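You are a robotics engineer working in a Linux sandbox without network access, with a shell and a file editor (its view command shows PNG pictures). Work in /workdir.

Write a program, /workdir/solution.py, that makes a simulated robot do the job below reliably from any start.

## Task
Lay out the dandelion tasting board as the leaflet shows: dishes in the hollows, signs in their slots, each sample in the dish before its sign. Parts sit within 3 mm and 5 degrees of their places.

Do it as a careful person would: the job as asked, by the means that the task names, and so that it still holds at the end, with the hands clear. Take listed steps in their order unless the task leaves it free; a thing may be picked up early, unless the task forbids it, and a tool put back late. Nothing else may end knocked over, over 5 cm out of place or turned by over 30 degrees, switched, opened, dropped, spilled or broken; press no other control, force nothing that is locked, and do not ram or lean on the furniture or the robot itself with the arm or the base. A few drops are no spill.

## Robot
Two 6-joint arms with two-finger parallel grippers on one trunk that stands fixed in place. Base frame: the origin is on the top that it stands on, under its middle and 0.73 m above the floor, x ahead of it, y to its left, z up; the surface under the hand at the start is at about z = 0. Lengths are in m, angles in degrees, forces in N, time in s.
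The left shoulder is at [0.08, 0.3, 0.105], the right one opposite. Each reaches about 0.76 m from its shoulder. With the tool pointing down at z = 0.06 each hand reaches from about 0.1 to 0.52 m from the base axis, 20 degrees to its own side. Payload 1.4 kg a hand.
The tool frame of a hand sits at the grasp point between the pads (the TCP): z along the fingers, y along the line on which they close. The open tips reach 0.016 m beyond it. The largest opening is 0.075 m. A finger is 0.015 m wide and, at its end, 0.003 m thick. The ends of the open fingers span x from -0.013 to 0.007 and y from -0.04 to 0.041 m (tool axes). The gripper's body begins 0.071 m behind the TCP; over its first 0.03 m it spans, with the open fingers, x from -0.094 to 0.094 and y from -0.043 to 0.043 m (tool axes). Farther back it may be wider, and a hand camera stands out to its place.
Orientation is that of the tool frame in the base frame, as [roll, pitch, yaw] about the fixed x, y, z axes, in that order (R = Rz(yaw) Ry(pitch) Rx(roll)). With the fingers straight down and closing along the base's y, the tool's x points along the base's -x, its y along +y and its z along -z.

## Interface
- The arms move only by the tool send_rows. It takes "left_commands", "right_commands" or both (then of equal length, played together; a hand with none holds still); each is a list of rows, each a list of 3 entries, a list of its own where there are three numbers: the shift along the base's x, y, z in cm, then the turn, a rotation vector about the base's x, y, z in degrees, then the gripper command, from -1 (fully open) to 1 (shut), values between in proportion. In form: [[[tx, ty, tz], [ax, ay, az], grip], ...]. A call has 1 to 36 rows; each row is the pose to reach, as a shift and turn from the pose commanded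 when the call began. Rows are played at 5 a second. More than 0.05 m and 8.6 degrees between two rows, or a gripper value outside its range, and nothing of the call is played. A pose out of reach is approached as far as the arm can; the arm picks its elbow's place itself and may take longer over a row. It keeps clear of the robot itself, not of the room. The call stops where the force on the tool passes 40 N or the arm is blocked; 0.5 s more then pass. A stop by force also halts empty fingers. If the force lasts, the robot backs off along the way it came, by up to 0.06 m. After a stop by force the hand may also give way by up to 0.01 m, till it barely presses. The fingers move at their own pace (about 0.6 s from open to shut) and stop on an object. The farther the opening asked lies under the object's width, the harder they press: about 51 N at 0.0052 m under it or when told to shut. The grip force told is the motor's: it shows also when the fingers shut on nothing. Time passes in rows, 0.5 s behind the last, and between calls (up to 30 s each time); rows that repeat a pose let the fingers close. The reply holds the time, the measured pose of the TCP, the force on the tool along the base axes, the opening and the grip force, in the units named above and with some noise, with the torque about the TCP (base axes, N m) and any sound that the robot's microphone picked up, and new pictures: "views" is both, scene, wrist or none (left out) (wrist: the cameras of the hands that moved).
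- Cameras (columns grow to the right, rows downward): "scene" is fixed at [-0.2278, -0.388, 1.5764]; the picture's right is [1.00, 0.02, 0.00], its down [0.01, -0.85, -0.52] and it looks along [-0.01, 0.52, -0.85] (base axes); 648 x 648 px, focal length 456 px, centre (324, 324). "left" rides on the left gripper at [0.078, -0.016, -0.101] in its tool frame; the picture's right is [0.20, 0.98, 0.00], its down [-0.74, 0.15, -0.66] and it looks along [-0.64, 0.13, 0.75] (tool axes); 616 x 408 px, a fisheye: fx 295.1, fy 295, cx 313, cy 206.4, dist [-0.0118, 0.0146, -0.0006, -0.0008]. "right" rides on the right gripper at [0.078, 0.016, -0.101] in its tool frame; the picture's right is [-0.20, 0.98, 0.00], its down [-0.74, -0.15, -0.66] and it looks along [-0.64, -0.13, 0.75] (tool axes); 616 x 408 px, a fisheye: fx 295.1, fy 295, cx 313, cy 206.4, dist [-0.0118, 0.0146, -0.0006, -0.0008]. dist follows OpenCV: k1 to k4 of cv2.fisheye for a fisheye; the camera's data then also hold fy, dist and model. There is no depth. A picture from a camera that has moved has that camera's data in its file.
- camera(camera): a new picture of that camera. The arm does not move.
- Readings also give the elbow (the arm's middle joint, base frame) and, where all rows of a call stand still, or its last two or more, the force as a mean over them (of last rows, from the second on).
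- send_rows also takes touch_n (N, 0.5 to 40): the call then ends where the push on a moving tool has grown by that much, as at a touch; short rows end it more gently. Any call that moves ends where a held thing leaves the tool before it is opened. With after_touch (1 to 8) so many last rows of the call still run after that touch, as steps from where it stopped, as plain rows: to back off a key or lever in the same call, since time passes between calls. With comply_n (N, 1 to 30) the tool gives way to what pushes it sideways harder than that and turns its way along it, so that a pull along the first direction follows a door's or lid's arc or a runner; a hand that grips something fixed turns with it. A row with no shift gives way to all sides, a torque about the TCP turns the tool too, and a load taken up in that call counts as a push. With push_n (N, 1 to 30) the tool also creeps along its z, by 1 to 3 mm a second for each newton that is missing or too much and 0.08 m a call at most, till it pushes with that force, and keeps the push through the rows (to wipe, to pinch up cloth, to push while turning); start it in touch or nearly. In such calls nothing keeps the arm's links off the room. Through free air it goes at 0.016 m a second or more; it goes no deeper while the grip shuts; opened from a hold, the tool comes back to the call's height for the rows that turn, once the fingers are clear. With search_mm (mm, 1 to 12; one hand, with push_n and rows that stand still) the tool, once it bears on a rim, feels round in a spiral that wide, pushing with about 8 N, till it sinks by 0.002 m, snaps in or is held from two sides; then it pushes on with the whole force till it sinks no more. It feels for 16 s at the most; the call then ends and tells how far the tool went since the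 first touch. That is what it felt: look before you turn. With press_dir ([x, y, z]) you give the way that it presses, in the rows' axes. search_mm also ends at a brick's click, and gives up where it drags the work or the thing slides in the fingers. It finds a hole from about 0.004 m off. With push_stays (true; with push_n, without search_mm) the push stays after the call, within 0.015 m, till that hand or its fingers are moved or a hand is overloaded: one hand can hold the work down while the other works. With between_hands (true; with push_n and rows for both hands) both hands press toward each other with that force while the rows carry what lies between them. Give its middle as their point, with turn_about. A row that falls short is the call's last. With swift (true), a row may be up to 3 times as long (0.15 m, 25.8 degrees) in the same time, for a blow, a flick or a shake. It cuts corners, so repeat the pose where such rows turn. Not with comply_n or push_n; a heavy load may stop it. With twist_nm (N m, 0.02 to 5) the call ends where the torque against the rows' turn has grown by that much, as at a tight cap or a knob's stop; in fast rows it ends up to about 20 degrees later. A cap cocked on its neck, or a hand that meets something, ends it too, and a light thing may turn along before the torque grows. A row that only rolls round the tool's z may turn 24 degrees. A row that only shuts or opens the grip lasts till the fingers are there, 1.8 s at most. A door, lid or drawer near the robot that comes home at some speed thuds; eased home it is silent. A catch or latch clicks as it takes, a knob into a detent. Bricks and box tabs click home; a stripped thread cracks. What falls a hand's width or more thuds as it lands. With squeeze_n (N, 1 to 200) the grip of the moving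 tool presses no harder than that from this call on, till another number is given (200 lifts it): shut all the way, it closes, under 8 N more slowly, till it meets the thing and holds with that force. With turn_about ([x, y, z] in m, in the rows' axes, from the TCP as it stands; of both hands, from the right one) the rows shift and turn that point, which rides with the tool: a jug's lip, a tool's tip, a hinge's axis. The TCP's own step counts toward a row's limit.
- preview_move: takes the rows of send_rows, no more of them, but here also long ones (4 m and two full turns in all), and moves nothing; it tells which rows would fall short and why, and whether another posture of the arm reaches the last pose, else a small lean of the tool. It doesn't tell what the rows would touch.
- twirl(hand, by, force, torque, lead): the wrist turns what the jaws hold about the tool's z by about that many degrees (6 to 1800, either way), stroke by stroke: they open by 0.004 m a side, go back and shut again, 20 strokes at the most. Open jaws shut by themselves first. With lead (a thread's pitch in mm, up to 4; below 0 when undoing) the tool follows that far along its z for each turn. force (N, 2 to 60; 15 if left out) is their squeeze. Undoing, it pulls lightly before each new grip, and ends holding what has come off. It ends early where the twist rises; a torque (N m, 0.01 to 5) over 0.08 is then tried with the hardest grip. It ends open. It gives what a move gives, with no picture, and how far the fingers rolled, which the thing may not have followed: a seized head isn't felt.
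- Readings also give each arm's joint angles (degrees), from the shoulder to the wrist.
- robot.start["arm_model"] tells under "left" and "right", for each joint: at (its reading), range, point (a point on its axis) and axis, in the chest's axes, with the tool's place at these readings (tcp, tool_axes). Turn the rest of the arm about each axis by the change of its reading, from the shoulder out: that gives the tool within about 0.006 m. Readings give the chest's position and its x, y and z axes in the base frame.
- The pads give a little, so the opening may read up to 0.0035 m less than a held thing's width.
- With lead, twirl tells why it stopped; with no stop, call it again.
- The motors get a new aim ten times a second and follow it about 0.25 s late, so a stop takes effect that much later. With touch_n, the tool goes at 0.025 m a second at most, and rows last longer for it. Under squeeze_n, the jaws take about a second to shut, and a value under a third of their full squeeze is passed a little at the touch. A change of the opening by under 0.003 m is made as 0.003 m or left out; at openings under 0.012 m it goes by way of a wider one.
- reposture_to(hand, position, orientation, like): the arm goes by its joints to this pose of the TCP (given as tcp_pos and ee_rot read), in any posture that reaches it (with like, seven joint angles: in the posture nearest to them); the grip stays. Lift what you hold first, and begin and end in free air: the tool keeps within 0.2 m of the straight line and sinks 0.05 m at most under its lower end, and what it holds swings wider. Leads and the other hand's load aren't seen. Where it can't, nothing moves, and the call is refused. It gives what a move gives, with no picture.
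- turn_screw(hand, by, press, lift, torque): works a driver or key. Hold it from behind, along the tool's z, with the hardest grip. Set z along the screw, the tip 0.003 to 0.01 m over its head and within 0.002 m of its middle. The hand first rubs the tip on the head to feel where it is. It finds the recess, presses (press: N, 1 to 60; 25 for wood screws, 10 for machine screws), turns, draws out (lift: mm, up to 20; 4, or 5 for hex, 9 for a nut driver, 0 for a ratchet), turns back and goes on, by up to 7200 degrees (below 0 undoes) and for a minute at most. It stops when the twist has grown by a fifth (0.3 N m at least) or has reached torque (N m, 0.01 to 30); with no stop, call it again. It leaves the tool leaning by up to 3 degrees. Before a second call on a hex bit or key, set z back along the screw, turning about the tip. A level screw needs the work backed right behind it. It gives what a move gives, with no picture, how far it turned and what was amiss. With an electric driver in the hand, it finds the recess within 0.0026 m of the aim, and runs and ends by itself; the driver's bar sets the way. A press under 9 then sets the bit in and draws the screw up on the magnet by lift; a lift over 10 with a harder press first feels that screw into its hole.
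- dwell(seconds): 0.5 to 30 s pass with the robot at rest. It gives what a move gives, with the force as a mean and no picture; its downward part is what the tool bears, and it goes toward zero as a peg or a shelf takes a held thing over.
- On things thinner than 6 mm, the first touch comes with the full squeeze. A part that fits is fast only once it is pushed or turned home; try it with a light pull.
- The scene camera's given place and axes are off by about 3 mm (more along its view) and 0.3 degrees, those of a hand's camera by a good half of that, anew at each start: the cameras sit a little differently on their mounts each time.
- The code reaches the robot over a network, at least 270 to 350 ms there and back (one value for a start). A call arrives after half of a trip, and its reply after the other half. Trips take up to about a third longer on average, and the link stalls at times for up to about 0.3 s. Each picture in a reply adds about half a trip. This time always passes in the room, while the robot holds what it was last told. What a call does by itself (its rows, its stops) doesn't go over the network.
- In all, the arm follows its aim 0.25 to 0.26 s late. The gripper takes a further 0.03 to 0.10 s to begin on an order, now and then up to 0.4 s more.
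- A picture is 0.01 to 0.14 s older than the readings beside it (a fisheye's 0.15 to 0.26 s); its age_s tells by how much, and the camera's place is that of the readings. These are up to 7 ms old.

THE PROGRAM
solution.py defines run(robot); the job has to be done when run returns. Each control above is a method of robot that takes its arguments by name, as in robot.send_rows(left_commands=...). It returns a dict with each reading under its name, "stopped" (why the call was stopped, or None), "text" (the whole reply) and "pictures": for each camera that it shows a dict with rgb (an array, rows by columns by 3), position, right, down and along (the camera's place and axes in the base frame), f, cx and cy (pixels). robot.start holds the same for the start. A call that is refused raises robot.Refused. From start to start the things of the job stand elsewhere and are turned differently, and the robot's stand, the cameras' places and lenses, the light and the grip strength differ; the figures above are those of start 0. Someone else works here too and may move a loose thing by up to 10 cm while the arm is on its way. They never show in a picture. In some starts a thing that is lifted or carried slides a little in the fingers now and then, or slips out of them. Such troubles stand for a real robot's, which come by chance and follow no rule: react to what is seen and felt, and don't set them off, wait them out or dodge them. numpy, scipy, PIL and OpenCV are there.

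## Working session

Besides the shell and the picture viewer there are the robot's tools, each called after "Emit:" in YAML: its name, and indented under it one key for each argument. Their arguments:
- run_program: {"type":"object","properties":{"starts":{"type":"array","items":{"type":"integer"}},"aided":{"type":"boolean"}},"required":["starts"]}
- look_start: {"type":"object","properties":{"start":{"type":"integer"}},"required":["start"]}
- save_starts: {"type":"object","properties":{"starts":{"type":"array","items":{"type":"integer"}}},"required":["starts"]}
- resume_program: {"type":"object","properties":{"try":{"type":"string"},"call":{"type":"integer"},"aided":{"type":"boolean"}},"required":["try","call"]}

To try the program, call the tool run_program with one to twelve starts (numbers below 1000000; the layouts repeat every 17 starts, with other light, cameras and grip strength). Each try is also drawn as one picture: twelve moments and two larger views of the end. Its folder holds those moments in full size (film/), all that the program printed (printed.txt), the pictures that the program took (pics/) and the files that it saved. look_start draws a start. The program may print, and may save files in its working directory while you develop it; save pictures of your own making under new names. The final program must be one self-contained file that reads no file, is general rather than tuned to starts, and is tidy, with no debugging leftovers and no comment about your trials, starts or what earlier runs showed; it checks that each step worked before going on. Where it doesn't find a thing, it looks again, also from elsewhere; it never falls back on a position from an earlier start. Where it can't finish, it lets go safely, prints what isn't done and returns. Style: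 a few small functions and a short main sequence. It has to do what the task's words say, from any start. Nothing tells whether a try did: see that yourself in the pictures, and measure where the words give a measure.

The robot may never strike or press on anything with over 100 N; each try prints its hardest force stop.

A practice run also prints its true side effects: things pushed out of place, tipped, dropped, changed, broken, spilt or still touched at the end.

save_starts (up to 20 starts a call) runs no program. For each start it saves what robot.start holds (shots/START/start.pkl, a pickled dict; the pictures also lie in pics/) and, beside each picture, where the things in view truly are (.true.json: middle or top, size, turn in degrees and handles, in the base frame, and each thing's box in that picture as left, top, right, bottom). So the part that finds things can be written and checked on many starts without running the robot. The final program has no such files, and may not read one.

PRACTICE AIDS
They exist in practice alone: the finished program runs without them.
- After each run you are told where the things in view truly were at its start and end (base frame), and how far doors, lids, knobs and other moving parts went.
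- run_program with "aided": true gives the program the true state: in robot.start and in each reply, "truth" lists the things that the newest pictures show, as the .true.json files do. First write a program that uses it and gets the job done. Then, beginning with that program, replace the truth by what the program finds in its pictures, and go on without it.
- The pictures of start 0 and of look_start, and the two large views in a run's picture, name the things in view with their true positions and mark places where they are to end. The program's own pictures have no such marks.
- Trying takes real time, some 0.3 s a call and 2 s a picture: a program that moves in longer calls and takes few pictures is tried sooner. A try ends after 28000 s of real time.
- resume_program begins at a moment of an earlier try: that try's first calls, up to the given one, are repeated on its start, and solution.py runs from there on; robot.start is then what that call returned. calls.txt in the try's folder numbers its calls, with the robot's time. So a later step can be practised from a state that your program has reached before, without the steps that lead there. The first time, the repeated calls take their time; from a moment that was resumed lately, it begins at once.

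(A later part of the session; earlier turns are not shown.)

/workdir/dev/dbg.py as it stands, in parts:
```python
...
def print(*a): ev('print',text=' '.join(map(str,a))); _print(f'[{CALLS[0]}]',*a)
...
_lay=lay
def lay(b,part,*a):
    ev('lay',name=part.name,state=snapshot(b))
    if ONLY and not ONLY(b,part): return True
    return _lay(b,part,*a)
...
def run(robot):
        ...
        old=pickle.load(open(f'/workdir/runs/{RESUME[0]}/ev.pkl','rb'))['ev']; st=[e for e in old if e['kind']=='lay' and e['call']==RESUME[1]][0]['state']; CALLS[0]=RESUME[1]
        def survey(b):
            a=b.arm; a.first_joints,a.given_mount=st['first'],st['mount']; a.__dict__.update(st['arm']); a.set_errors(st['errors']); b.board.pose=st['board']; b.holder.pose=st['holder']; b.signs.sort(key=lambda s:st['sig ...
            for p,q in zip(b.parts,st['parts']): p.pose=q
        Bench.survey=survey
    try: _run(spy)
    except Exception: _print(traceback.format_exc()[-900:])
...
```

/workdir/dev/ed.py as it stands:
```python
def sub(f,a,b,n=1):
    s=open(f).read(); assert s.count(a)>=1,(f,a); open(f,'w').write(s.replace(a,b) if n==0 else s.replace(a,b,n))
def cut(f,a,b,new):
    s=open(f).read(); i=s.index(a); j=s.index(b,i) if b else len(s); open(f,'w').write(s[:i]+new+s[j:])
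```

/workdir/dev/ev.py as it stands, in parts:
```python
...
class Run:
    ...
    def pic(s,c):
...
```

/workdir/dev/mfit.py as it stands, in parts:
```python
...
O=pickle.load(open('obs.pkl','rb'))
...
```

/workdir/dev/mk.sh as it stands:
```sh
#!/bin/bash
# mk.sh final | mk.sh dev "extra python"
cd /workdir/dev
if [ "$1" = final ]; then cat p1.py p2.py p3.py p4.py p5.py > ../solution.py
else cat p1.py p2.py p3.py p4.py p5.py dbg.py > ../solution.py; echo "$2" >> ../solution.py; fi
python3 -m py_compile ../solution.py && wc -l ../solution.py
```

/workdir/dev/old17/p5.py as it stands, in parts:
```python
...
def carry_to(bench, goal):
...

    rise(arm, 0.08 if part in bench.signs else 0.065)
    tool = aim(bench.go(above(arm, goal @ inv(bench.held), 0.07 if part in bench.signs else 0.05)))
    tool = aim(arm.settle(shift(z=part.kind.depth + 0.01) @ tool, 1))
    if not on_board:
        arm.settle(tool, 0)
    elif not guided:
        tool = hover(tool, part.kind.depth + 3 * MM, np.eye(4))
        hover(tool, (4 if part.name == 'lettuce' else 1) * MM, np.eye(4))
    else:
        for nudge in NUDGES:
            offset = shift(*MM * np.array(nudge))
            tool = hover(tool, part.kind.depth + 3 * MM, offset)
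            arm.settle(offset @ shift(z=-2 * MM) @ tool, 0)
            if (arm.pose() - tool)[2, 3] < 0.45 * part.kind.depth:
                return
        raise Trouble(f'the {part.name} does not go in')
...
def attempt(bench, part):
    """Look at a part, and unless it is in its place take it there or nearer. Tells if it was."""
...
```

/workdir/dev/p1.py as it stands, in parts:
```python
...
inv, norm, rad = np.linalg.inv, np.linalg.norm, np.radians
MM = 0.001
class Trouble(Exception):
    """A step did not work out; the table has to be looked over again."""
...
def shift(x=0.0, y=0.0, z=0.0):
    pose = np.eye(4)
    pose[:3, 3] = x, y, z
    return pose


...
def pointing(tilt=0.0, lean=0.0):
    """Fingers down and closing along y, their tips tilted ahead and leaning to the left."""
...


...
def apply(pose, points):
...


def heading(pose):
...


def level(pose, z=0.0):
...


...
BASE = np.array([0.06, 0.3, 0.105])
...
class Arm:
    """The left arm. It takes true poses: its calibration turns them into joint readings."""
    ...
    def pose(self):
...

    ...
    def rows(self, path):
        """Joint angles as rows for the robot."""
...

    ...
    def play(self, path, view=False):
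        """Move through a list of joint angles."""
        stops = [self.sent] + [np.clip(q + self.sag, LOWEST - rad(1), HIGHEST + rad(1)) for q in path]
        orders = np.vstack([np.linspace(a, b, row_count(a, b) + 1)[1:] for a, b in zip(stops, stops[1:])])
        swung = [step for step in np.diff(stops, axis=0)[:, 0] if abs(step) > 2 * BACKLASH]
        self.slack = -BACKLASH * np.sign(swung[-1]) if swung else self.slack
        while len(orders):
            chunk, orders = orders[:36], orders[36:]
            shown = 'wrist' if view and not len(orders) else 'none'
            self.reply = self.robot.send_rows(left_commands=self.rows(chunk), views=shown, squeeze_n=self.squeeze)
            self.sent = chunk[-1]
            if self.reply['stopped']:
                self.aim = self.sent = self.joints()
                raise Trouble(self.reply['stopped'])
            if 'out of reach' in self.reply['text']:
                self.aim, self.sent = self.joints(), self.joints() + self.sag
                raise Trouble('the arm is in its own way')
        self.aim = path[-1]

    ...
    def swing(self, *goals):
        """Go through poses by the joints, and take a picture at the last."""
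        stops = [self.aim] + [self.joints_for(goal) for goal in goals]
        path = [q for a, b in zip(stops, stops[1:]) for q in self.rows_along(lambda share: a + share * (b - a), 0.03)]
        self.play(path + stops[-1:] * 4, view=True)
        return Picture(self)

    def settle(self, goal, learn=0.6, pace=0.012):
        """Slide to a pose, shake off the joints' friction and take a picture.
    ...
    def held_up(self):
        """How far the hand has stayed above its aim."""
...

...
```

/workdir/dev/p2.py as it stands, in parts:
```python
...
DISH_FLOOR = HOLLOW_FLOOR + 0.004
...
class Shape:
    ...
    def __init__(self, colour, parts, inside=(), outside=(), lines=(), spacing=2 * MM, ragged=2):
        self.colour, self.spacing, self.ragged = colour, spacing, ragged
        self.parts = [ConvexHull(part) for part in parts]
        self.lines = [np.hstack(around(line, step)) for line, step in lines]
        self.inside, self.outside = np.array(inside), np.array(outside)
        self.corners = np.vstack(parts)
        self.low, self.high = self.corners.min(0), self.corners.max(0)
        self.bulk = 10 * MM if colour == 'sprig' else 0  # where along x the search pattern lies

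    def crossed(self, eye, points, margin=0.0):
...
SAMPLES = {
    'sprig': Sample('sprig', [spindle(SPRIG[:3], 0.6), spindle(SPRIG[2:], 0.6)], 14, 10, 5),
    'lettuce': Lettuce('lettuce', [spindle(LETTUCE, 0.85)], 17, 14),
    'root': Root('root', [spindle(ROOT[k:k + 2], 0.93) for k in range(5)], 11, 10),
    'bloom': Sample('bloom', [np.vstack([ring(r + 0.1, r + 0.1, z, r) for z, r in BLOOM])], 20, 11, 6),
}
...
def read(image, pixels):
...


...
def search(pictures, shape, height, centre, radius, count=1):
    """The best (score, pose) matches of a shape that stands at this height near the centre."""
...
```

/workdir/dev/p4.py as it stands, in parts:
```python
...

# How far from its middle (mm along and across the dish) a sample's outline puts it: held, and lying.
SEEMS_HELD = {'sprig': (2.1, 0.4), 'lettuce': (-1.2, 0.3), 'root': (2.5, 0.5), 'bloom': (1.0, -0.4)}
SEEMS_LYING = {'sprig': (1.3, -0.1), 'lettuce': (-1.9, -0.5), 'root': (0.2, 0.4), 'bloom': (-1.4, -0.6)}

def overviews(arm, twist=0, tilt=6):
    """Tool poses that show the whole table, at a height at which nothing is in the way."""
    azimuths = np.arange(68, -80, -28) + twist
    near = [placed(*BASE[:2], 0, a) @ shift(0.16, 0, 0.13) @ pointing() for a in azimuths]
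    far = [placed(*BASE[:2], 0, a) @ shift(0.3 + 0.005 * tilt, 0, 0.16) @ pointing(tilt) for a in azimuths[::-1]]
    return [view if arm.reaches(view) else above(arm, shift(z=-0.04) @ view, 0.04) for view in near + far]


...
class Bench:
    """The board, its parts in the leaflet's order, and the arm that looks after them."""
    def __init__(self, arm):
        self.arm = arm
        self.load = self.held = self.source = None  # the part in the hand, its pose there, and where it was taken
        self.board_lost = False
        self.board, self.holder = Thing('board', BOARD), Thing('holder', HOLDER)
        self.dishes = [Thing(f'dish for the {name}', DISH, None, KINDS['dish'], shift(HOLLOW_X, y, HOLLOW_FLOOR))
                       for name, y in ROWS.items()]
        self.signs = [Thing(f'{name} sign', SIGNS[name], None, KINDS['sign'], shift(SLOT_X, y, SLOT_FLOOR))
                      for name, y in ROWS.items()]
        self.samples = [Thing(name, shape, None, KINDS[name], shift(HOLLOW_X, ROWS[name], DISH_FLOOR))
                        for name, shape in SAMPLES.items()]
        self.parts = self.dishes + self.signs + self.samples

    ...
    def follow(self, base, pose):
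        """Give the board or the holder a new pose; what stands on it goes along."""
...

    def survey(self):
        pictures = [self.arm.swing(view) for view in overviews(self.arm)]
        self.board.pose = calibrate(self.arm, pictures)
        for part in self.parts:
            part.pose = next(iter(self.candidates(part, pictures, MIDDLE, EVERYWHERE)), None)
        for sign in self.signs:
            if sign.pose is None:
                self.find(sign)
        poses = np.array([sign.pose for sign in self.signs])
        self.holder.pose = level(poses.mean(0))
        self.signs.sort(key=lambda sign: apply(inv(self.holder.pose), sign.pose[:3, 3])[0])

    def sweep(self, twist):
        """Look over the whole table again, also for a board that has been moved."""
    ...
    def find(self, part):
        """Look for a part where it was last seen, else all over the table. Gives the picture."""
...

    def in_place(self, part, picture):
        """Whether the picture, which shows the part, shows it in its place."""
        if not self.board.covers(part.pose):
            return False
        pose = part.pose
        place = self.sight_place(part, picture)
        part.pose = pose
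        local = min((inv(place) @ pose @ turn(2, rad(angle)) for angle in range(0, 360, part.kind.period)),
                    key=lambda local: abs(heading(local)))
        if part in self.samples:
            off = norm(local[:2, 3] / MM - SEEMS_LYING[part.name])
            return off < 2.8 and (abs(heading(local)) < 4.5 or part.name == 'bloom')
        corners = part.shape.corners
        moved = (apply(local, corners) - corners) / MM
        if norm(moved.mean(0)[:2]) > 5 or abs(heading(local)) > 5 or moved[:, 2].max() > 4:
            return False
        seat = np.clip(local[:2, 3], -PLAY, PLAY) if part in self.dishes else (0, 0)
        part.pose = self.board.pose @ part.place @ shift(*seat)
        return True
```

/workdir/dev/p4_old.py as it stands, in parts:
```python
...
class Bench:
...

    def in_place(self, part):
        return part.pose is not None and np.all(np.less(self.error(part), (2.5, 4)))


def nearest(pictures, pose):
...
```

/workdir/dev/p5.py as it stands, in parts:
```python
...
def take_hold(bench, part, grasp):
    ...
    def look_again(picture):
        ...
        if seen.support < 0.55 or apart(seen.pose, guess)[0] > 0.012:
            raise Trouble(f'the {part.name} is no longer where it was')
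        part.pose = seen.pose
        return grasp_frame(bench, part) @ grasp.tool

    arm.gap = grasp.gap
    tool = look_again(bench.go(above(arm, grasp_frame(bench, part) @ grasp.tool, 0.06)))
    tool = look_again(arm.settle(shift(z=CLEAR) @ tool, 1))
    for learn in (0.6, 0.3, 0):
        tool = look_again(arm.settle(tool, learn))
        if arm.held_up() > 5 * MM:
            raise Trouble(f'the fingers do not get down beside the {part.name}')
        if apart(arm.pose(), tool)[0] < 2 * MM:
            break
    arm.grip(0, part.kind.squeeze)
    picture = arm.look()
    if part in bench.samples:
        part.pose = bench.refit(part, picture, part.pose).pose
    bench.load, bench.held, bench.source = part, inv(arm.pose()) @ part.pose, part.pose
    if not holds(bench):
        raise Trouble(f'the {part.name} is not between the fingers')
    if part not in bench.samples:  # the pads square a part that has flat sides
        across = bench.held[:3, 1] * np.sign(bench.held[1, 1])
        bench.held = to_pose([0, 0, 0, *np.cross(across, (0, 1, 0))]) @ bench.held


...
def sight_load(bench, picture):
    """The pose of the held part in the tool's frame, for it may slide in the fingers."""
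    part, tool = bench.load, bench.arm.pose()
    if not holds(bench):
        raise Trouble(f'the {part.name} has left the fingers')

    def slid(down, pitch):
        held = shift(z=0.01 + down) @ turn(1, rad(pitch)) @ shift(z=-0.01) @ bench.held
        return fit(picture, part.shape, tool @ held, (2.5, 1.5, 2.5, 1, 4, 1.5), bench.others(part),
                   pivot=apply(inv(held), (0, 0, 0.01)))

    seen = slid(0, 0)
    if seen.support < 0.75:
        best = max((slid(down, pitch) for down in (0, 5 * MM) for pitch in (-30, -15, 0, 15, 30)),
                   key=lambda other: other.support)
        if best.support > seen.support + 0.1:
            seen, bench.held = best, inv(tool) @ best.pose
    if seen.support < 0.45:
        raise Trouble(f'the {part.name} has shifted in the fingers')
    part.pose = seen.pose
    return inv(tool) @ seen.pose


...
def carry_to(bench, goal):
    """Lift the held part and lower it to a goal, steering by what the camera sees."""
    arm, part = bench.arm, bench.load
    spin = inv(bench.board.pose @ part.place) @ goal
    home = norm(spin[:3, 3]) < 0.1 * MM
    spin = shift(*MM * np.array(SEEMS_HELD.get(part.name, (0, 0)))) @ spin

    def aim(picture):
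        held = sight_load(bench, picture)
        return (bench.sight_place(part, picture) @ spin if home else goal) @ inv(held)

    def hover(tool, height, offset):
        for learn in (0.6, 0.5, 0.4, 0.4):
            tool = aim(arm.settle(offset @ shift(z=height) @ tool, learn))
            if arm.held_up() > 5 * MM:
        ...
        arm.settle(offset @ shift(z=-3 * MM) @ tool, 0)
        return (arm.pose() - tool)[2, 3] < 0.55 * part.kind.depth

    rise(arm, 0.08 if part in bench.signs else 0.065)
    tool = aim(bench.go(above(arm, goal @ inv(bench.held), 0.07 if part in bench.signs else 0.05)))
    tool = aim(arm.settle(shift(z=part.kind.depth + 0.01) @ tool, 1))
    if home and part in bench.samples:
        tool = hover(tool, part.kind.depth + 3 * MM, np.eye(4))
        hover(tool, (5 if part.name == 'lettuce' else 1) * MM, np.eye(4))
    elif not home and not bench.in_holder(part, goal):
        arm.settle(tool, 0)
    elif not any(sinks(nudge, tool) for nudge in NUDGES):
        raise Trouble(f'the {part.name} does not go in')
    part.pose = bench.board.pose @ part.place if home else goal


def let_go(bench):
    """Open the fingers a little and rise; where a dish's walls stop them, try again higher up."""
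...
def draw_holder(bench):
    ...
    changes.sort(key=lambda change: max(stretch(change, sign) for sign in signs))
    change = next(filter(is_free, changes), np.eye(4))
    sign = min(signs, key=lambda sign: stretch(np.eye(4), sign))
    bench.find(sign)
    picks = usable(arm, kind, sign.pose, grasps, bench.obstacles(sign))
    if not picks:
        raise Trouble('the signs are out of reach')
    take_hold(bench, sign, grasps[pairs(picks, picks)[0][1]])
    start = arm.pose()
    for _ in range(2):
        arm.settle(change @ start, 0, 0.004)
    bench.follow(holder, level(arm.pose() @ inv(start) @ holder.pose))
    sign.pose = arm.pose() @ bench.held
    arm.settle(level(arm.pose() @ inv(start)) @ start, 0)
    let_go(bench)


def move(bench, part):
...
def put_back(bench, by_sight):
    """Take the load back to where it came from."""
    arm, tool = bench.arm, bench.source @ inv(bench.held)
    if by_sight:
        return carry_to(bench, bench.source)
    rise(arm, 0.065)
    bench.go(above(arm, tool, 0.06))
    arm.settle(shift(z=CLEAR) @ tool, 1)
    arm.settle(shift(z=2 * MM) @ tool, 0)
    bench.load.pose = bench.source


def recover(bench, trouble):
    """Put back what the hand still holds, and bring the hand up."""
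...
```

```bash
cd /workdir/dev; mkdir -p old18; cp p?.py dbg.py old18/; python3 - <<'EOF'
from ed import *
sub('p1.py',"stops[-1:] * 4, view=True","stops[-1:] * 8, view=True")
sub('p1.py','''            self.reply = self.robot.send_rows(left_commands=self.rows(chunk), views=shown, squeeze_n=self.squeeze)
''','''            try:
                self.reply = self.robot.send_rows(left_commands=self.rows(chunk), views=shown, squeeze_n=self.squeeze)
            except self.robot.Refused as refusal:
                raise Trouble(refusal) from refusal
''')
cut('p4.py',"\n# How far from its middle","\n\ndef overviews","")
sub('p4.py','''            off = norm(local[:2, 3] / MM - SEEMS_LYING[part.name])
            return off < 2.8 and (abs(heading(local)) < 4.5 or part.name == 'bloom')''','''            return norm(local[:2, 3]) < 2.3 * MM and (abs(heading(local)) < 4 or part.name == 'bloom')''')
sub('p4.py','''    def survey(self):
        pictures = [self.arm.swing(view) for view in overviews(self.arm)]
''','''    def survey(self, twist):
        """Calibrate the arm and find the board, the parts and the holder that the signs stand in."""
        pictures = [self.arm.swing(view) for view in overviews(self.arm, twist)]
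''')
sub('p4.py','''        self.signs.sort(key=lambda sign: apply(inv(self.holder.pose), sign.pose[:3, 3])[0])
''','''        self.signs.sort(key=lambda sign: apply(inv(self.holder.pose), sign.pose[:3, 3])[0])
        return True
''')
sub('p4.py',"def overviews(arm, twist=0, tilt=6):","def overviews(arm, twist, tilt=6):")
sub('p4.py','''        self.load = self.held = self.source = None  # the part in the hand, its pose there, and where it was taken
''','''        self.load = self.held = None  # the part in the hand and its pose there
        self.source = self.taken_at = None  # the poses of that part and of the tool when it was gripped
''')
sub('p5.py','''    for learn in (0.6, 0.3, 0):
        tool = look_again(arm.settle(tool, learn))
        if arm.held_up() > 5 * MM:''','''    for learn, lag in ((0.6, 8), (0.3, 6), (0, 5)):
        tool = look_again(arm.settle(tool, learn))
        if arm.held_up() > lag * MM:''')
sub('p5.py','''    bench.load, bench.held, bench.source = part, inv(arm.pose()) @ part.pose, part.pose
''','''    bench.load, bench.held, bench.source, bench.taken_at = part, inv(arm.pose()) @ part.pose, part.pose, arm.pose()
''')
sub('p5.py',"(2.5, 1.5, 2.5, 1, 4, 1.5)","(2.5, 1.5, 2.5, 1, 2.5, 1.5)")
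sub('p5.py',"if seen.support < 0.75:","if seen.support < 0.65:")
sub('p5.py',"best.support > seen.support + 0.1:","best.support > seen.support + 0.2:")
sub('p5.py',"    spin = shift(*MM * np.array(SEEMS_HELD.get(part.name, (0, 0)))) @ spin\n","")
sub('p5.py',"(5 if part.name == 'lettuce' else 1)","(4 if part.name == 'lettuce' else 1)")
sub('p5.py','''    start = arm.pose()
    for _ in range(2):
        arm.settle(change @ start, 0, 0.004)
    bench.follow(holder, level(arm.pose() @ inv(start) @ holder.pose))
    sign.pose = arm.pose() @ bench.held
    arm.settle(level(arm.pose() @ inv(start)) @ start, 0)
    let_go(bench)
''','''    start = arm.pose()
    with contextlib.suppress(Trouble):
        for _ in range(2):
            arm.settle(change @ start, 0, 0.004)
        arm.settle(level(arm.pose() @ inv(start)) @ start, 0)
    bench.follow(holder, level(arm.pose() @ inv(start) @ holder.pose))
    sign.pose = arm.pose() @ bench.held
    let_go(bench)
''')
sub('p5.py',"    arm, tool = bench.arm, bench.source @ inv(bench.held)\n","    arm, tool = bench.arm, bench.taken_at\n")
s=open('p5.py').read(); s=s[:s.index("def lay(")]+'''def attempt(bench, step, *args):
    """Take a step and give its result; after a trouble, recover and give None."""
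    try:
        return step(*args)
    except Trouble as trouble:
        recover(bench, trouble)


def lay(bench, part, moves):
    """Move a part, at most so many times, until a look shows it in its place. Tells if it does."""
    for left in range(moves, -1, -1):
        done = attempt(bench, bench.in_place, part)
        if done or part.pose is None:
            return done
        if left and done is not None:
            attempt(bench, move, bench, part)
    return False


def run(robot):
    bench = Bench(Arm(robot))
    if not any(attempt(bench, bench.survey, twist) for twist in (0, 12, -6)):
        print('Nothing is laid out: the board or a sign is not to be found.')
        return
    for dish in bench.dishes:
        lay(bench, dish, 7)
    attempt(bench, draw_holder, bench)
    for part in bench.signs + bench.samples:
        lay(bench, part, 7)
    undone = [part.name for part in bench.parts if not lay(bench, part, 2)]
    attempt(bench, bench.go, shift(BASE[0] + 0.2, BASE[1], 0.2) @ pointing(20))
    print('Not in its place: ' + ', '.join(undone) if undone else 'The board is laid out.')
'''
open('p5.py','w').write(s)
sub('p4.py','''    def in_place(self, part, picture):
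        """Whether the picture, which shows the part, shows it in its place."""
''','''    def in_place(self, part):
        """Find a part and tell whether it is in its place."""
        picture = self.find(part)
''')
sub('dbg.py',"def survey(b):","def survey(b,twist):")
sub('dbg.py',"            for p,q in zip(b.parts,st['parts']): p.pose=q\n","            for p,q in zip(b.parts,st['parts']): p.pose=q\n            return True\n")
EOF
grep -n "SEEMS" p?.py; sed -n 1,14p p4.py; ./mk.sh dev ""
```

```text
# ---------------------------------------------------------------- finding things

FINGERS = Shape('grey', [finger(side, WIDEST, FINGER[k:k + 2]) for side in (-1, 1) for k in (0, 1)],
                spacing=1.5 * MM)
MIDDLE, EVERYWHERE = (0.3, 0.3), 0.52
PLAY = np.array([1.0, 1.3]) * MM  # of a dish in its hollow


def overviews(arm, twist, tilt=6):
    """Tool poses that show the whole table, at a height at which nothing is in the way."""
    azimuths = np.arange(68, -80, -28) + twist
    near = [placed(*BASE[:2], 0, a) @ shift(0.16, 0, 0.13) @ pointing() for a in azimuths]
1350 ../solution.py
```

```bash
cd /workdir/dev; cat > m6.py <<'EOF'
exec(open('/workdir/dev/mfit.py').read())
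for name in SAMPLES:
    out=[]
    for o in O[name]:
        if o['kind']!='check': continue
        R=Run(o['run']); p=R.pic(o['c']); S=SAMPLES[name]
        (sc,pose),=search([p],S,DISH_FLOOR,o['pose'][:2,3],0.07,1)
        out.append((round(float(sc),2),round(float(norm((pose-o['pose']@shift(S.bulk))[:2,3])*1000))))
    print(name,sorted(out))
EOF
python3 m6.py
```

```text
sprig [(0.76, 0), (0.76, 4), (0.77, 2), (0.8, 1), (0.8, 4), (0.81, 0), (0.81, 2), (0.81, 2), (0.81, 2), (0.81, 2), (0.81, 3), (0.82, 1), (0.82, 1), (0.82, 1), (0.83, 1), (0.84, 0), (0.85, 0), (0.86, 0), (0.86, 0)]
lettuce [(0.82, 6), (0.84, 9), (0.85, 6), (0.85, 6), (0.85, 8), (0.86, 8), (0.86, 8), (0.86, 10), (0.87, 6), (0.87, 8), (0.87, 8), (0.88, 6), (0.88, 6), (0.89, 6), (0.89, 6), (0.89, 6), (0.9, 6), (0.92, 6)]
root [(0.85, 4), (0.85, 8), (0.86, 2), (0.86, 2), (0.86, 4), (0.88, 0), (0.88, 2), (0.88, 4), (0.88, 4), (0.89, 2), (0.9, 0), (0.9, 4), (0.9, 6), (0.91, 2), (0.91, 4), (0.91, 4), (0.92, 0), (0.92, 2), (0.92, 4)]
bloom [(0.85, 6), (0.92, 2), (0.94, 2), (0.95, 4), (0.95, 4), (0.96, 2), (0.96, 4), (0.96, 4), (0.97, 2), (0.97, 2), (0.97, 3), (0.98, 2), (0.98, 2), (0.98, 2), (0.98, 3), (0.98, 3), (0.98, 4), (0.99, 2), (0.99, 2)]
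```

```bash
cd /workdir/dev; python3 - <<'EOF'
from ed import *
sub('p2.py',"        self.bulk = 10 * MM if colour == 'sprig' else 0  # where along x the search pattern lies\n","        self.bulk = {'sprig': 10, 'lettuce': 5}.get(colour, 0) * MM  # where along x most of its colour lies\n")
EOF
./mk.sh dev ""
```

```text
1350 ../solution.py
```

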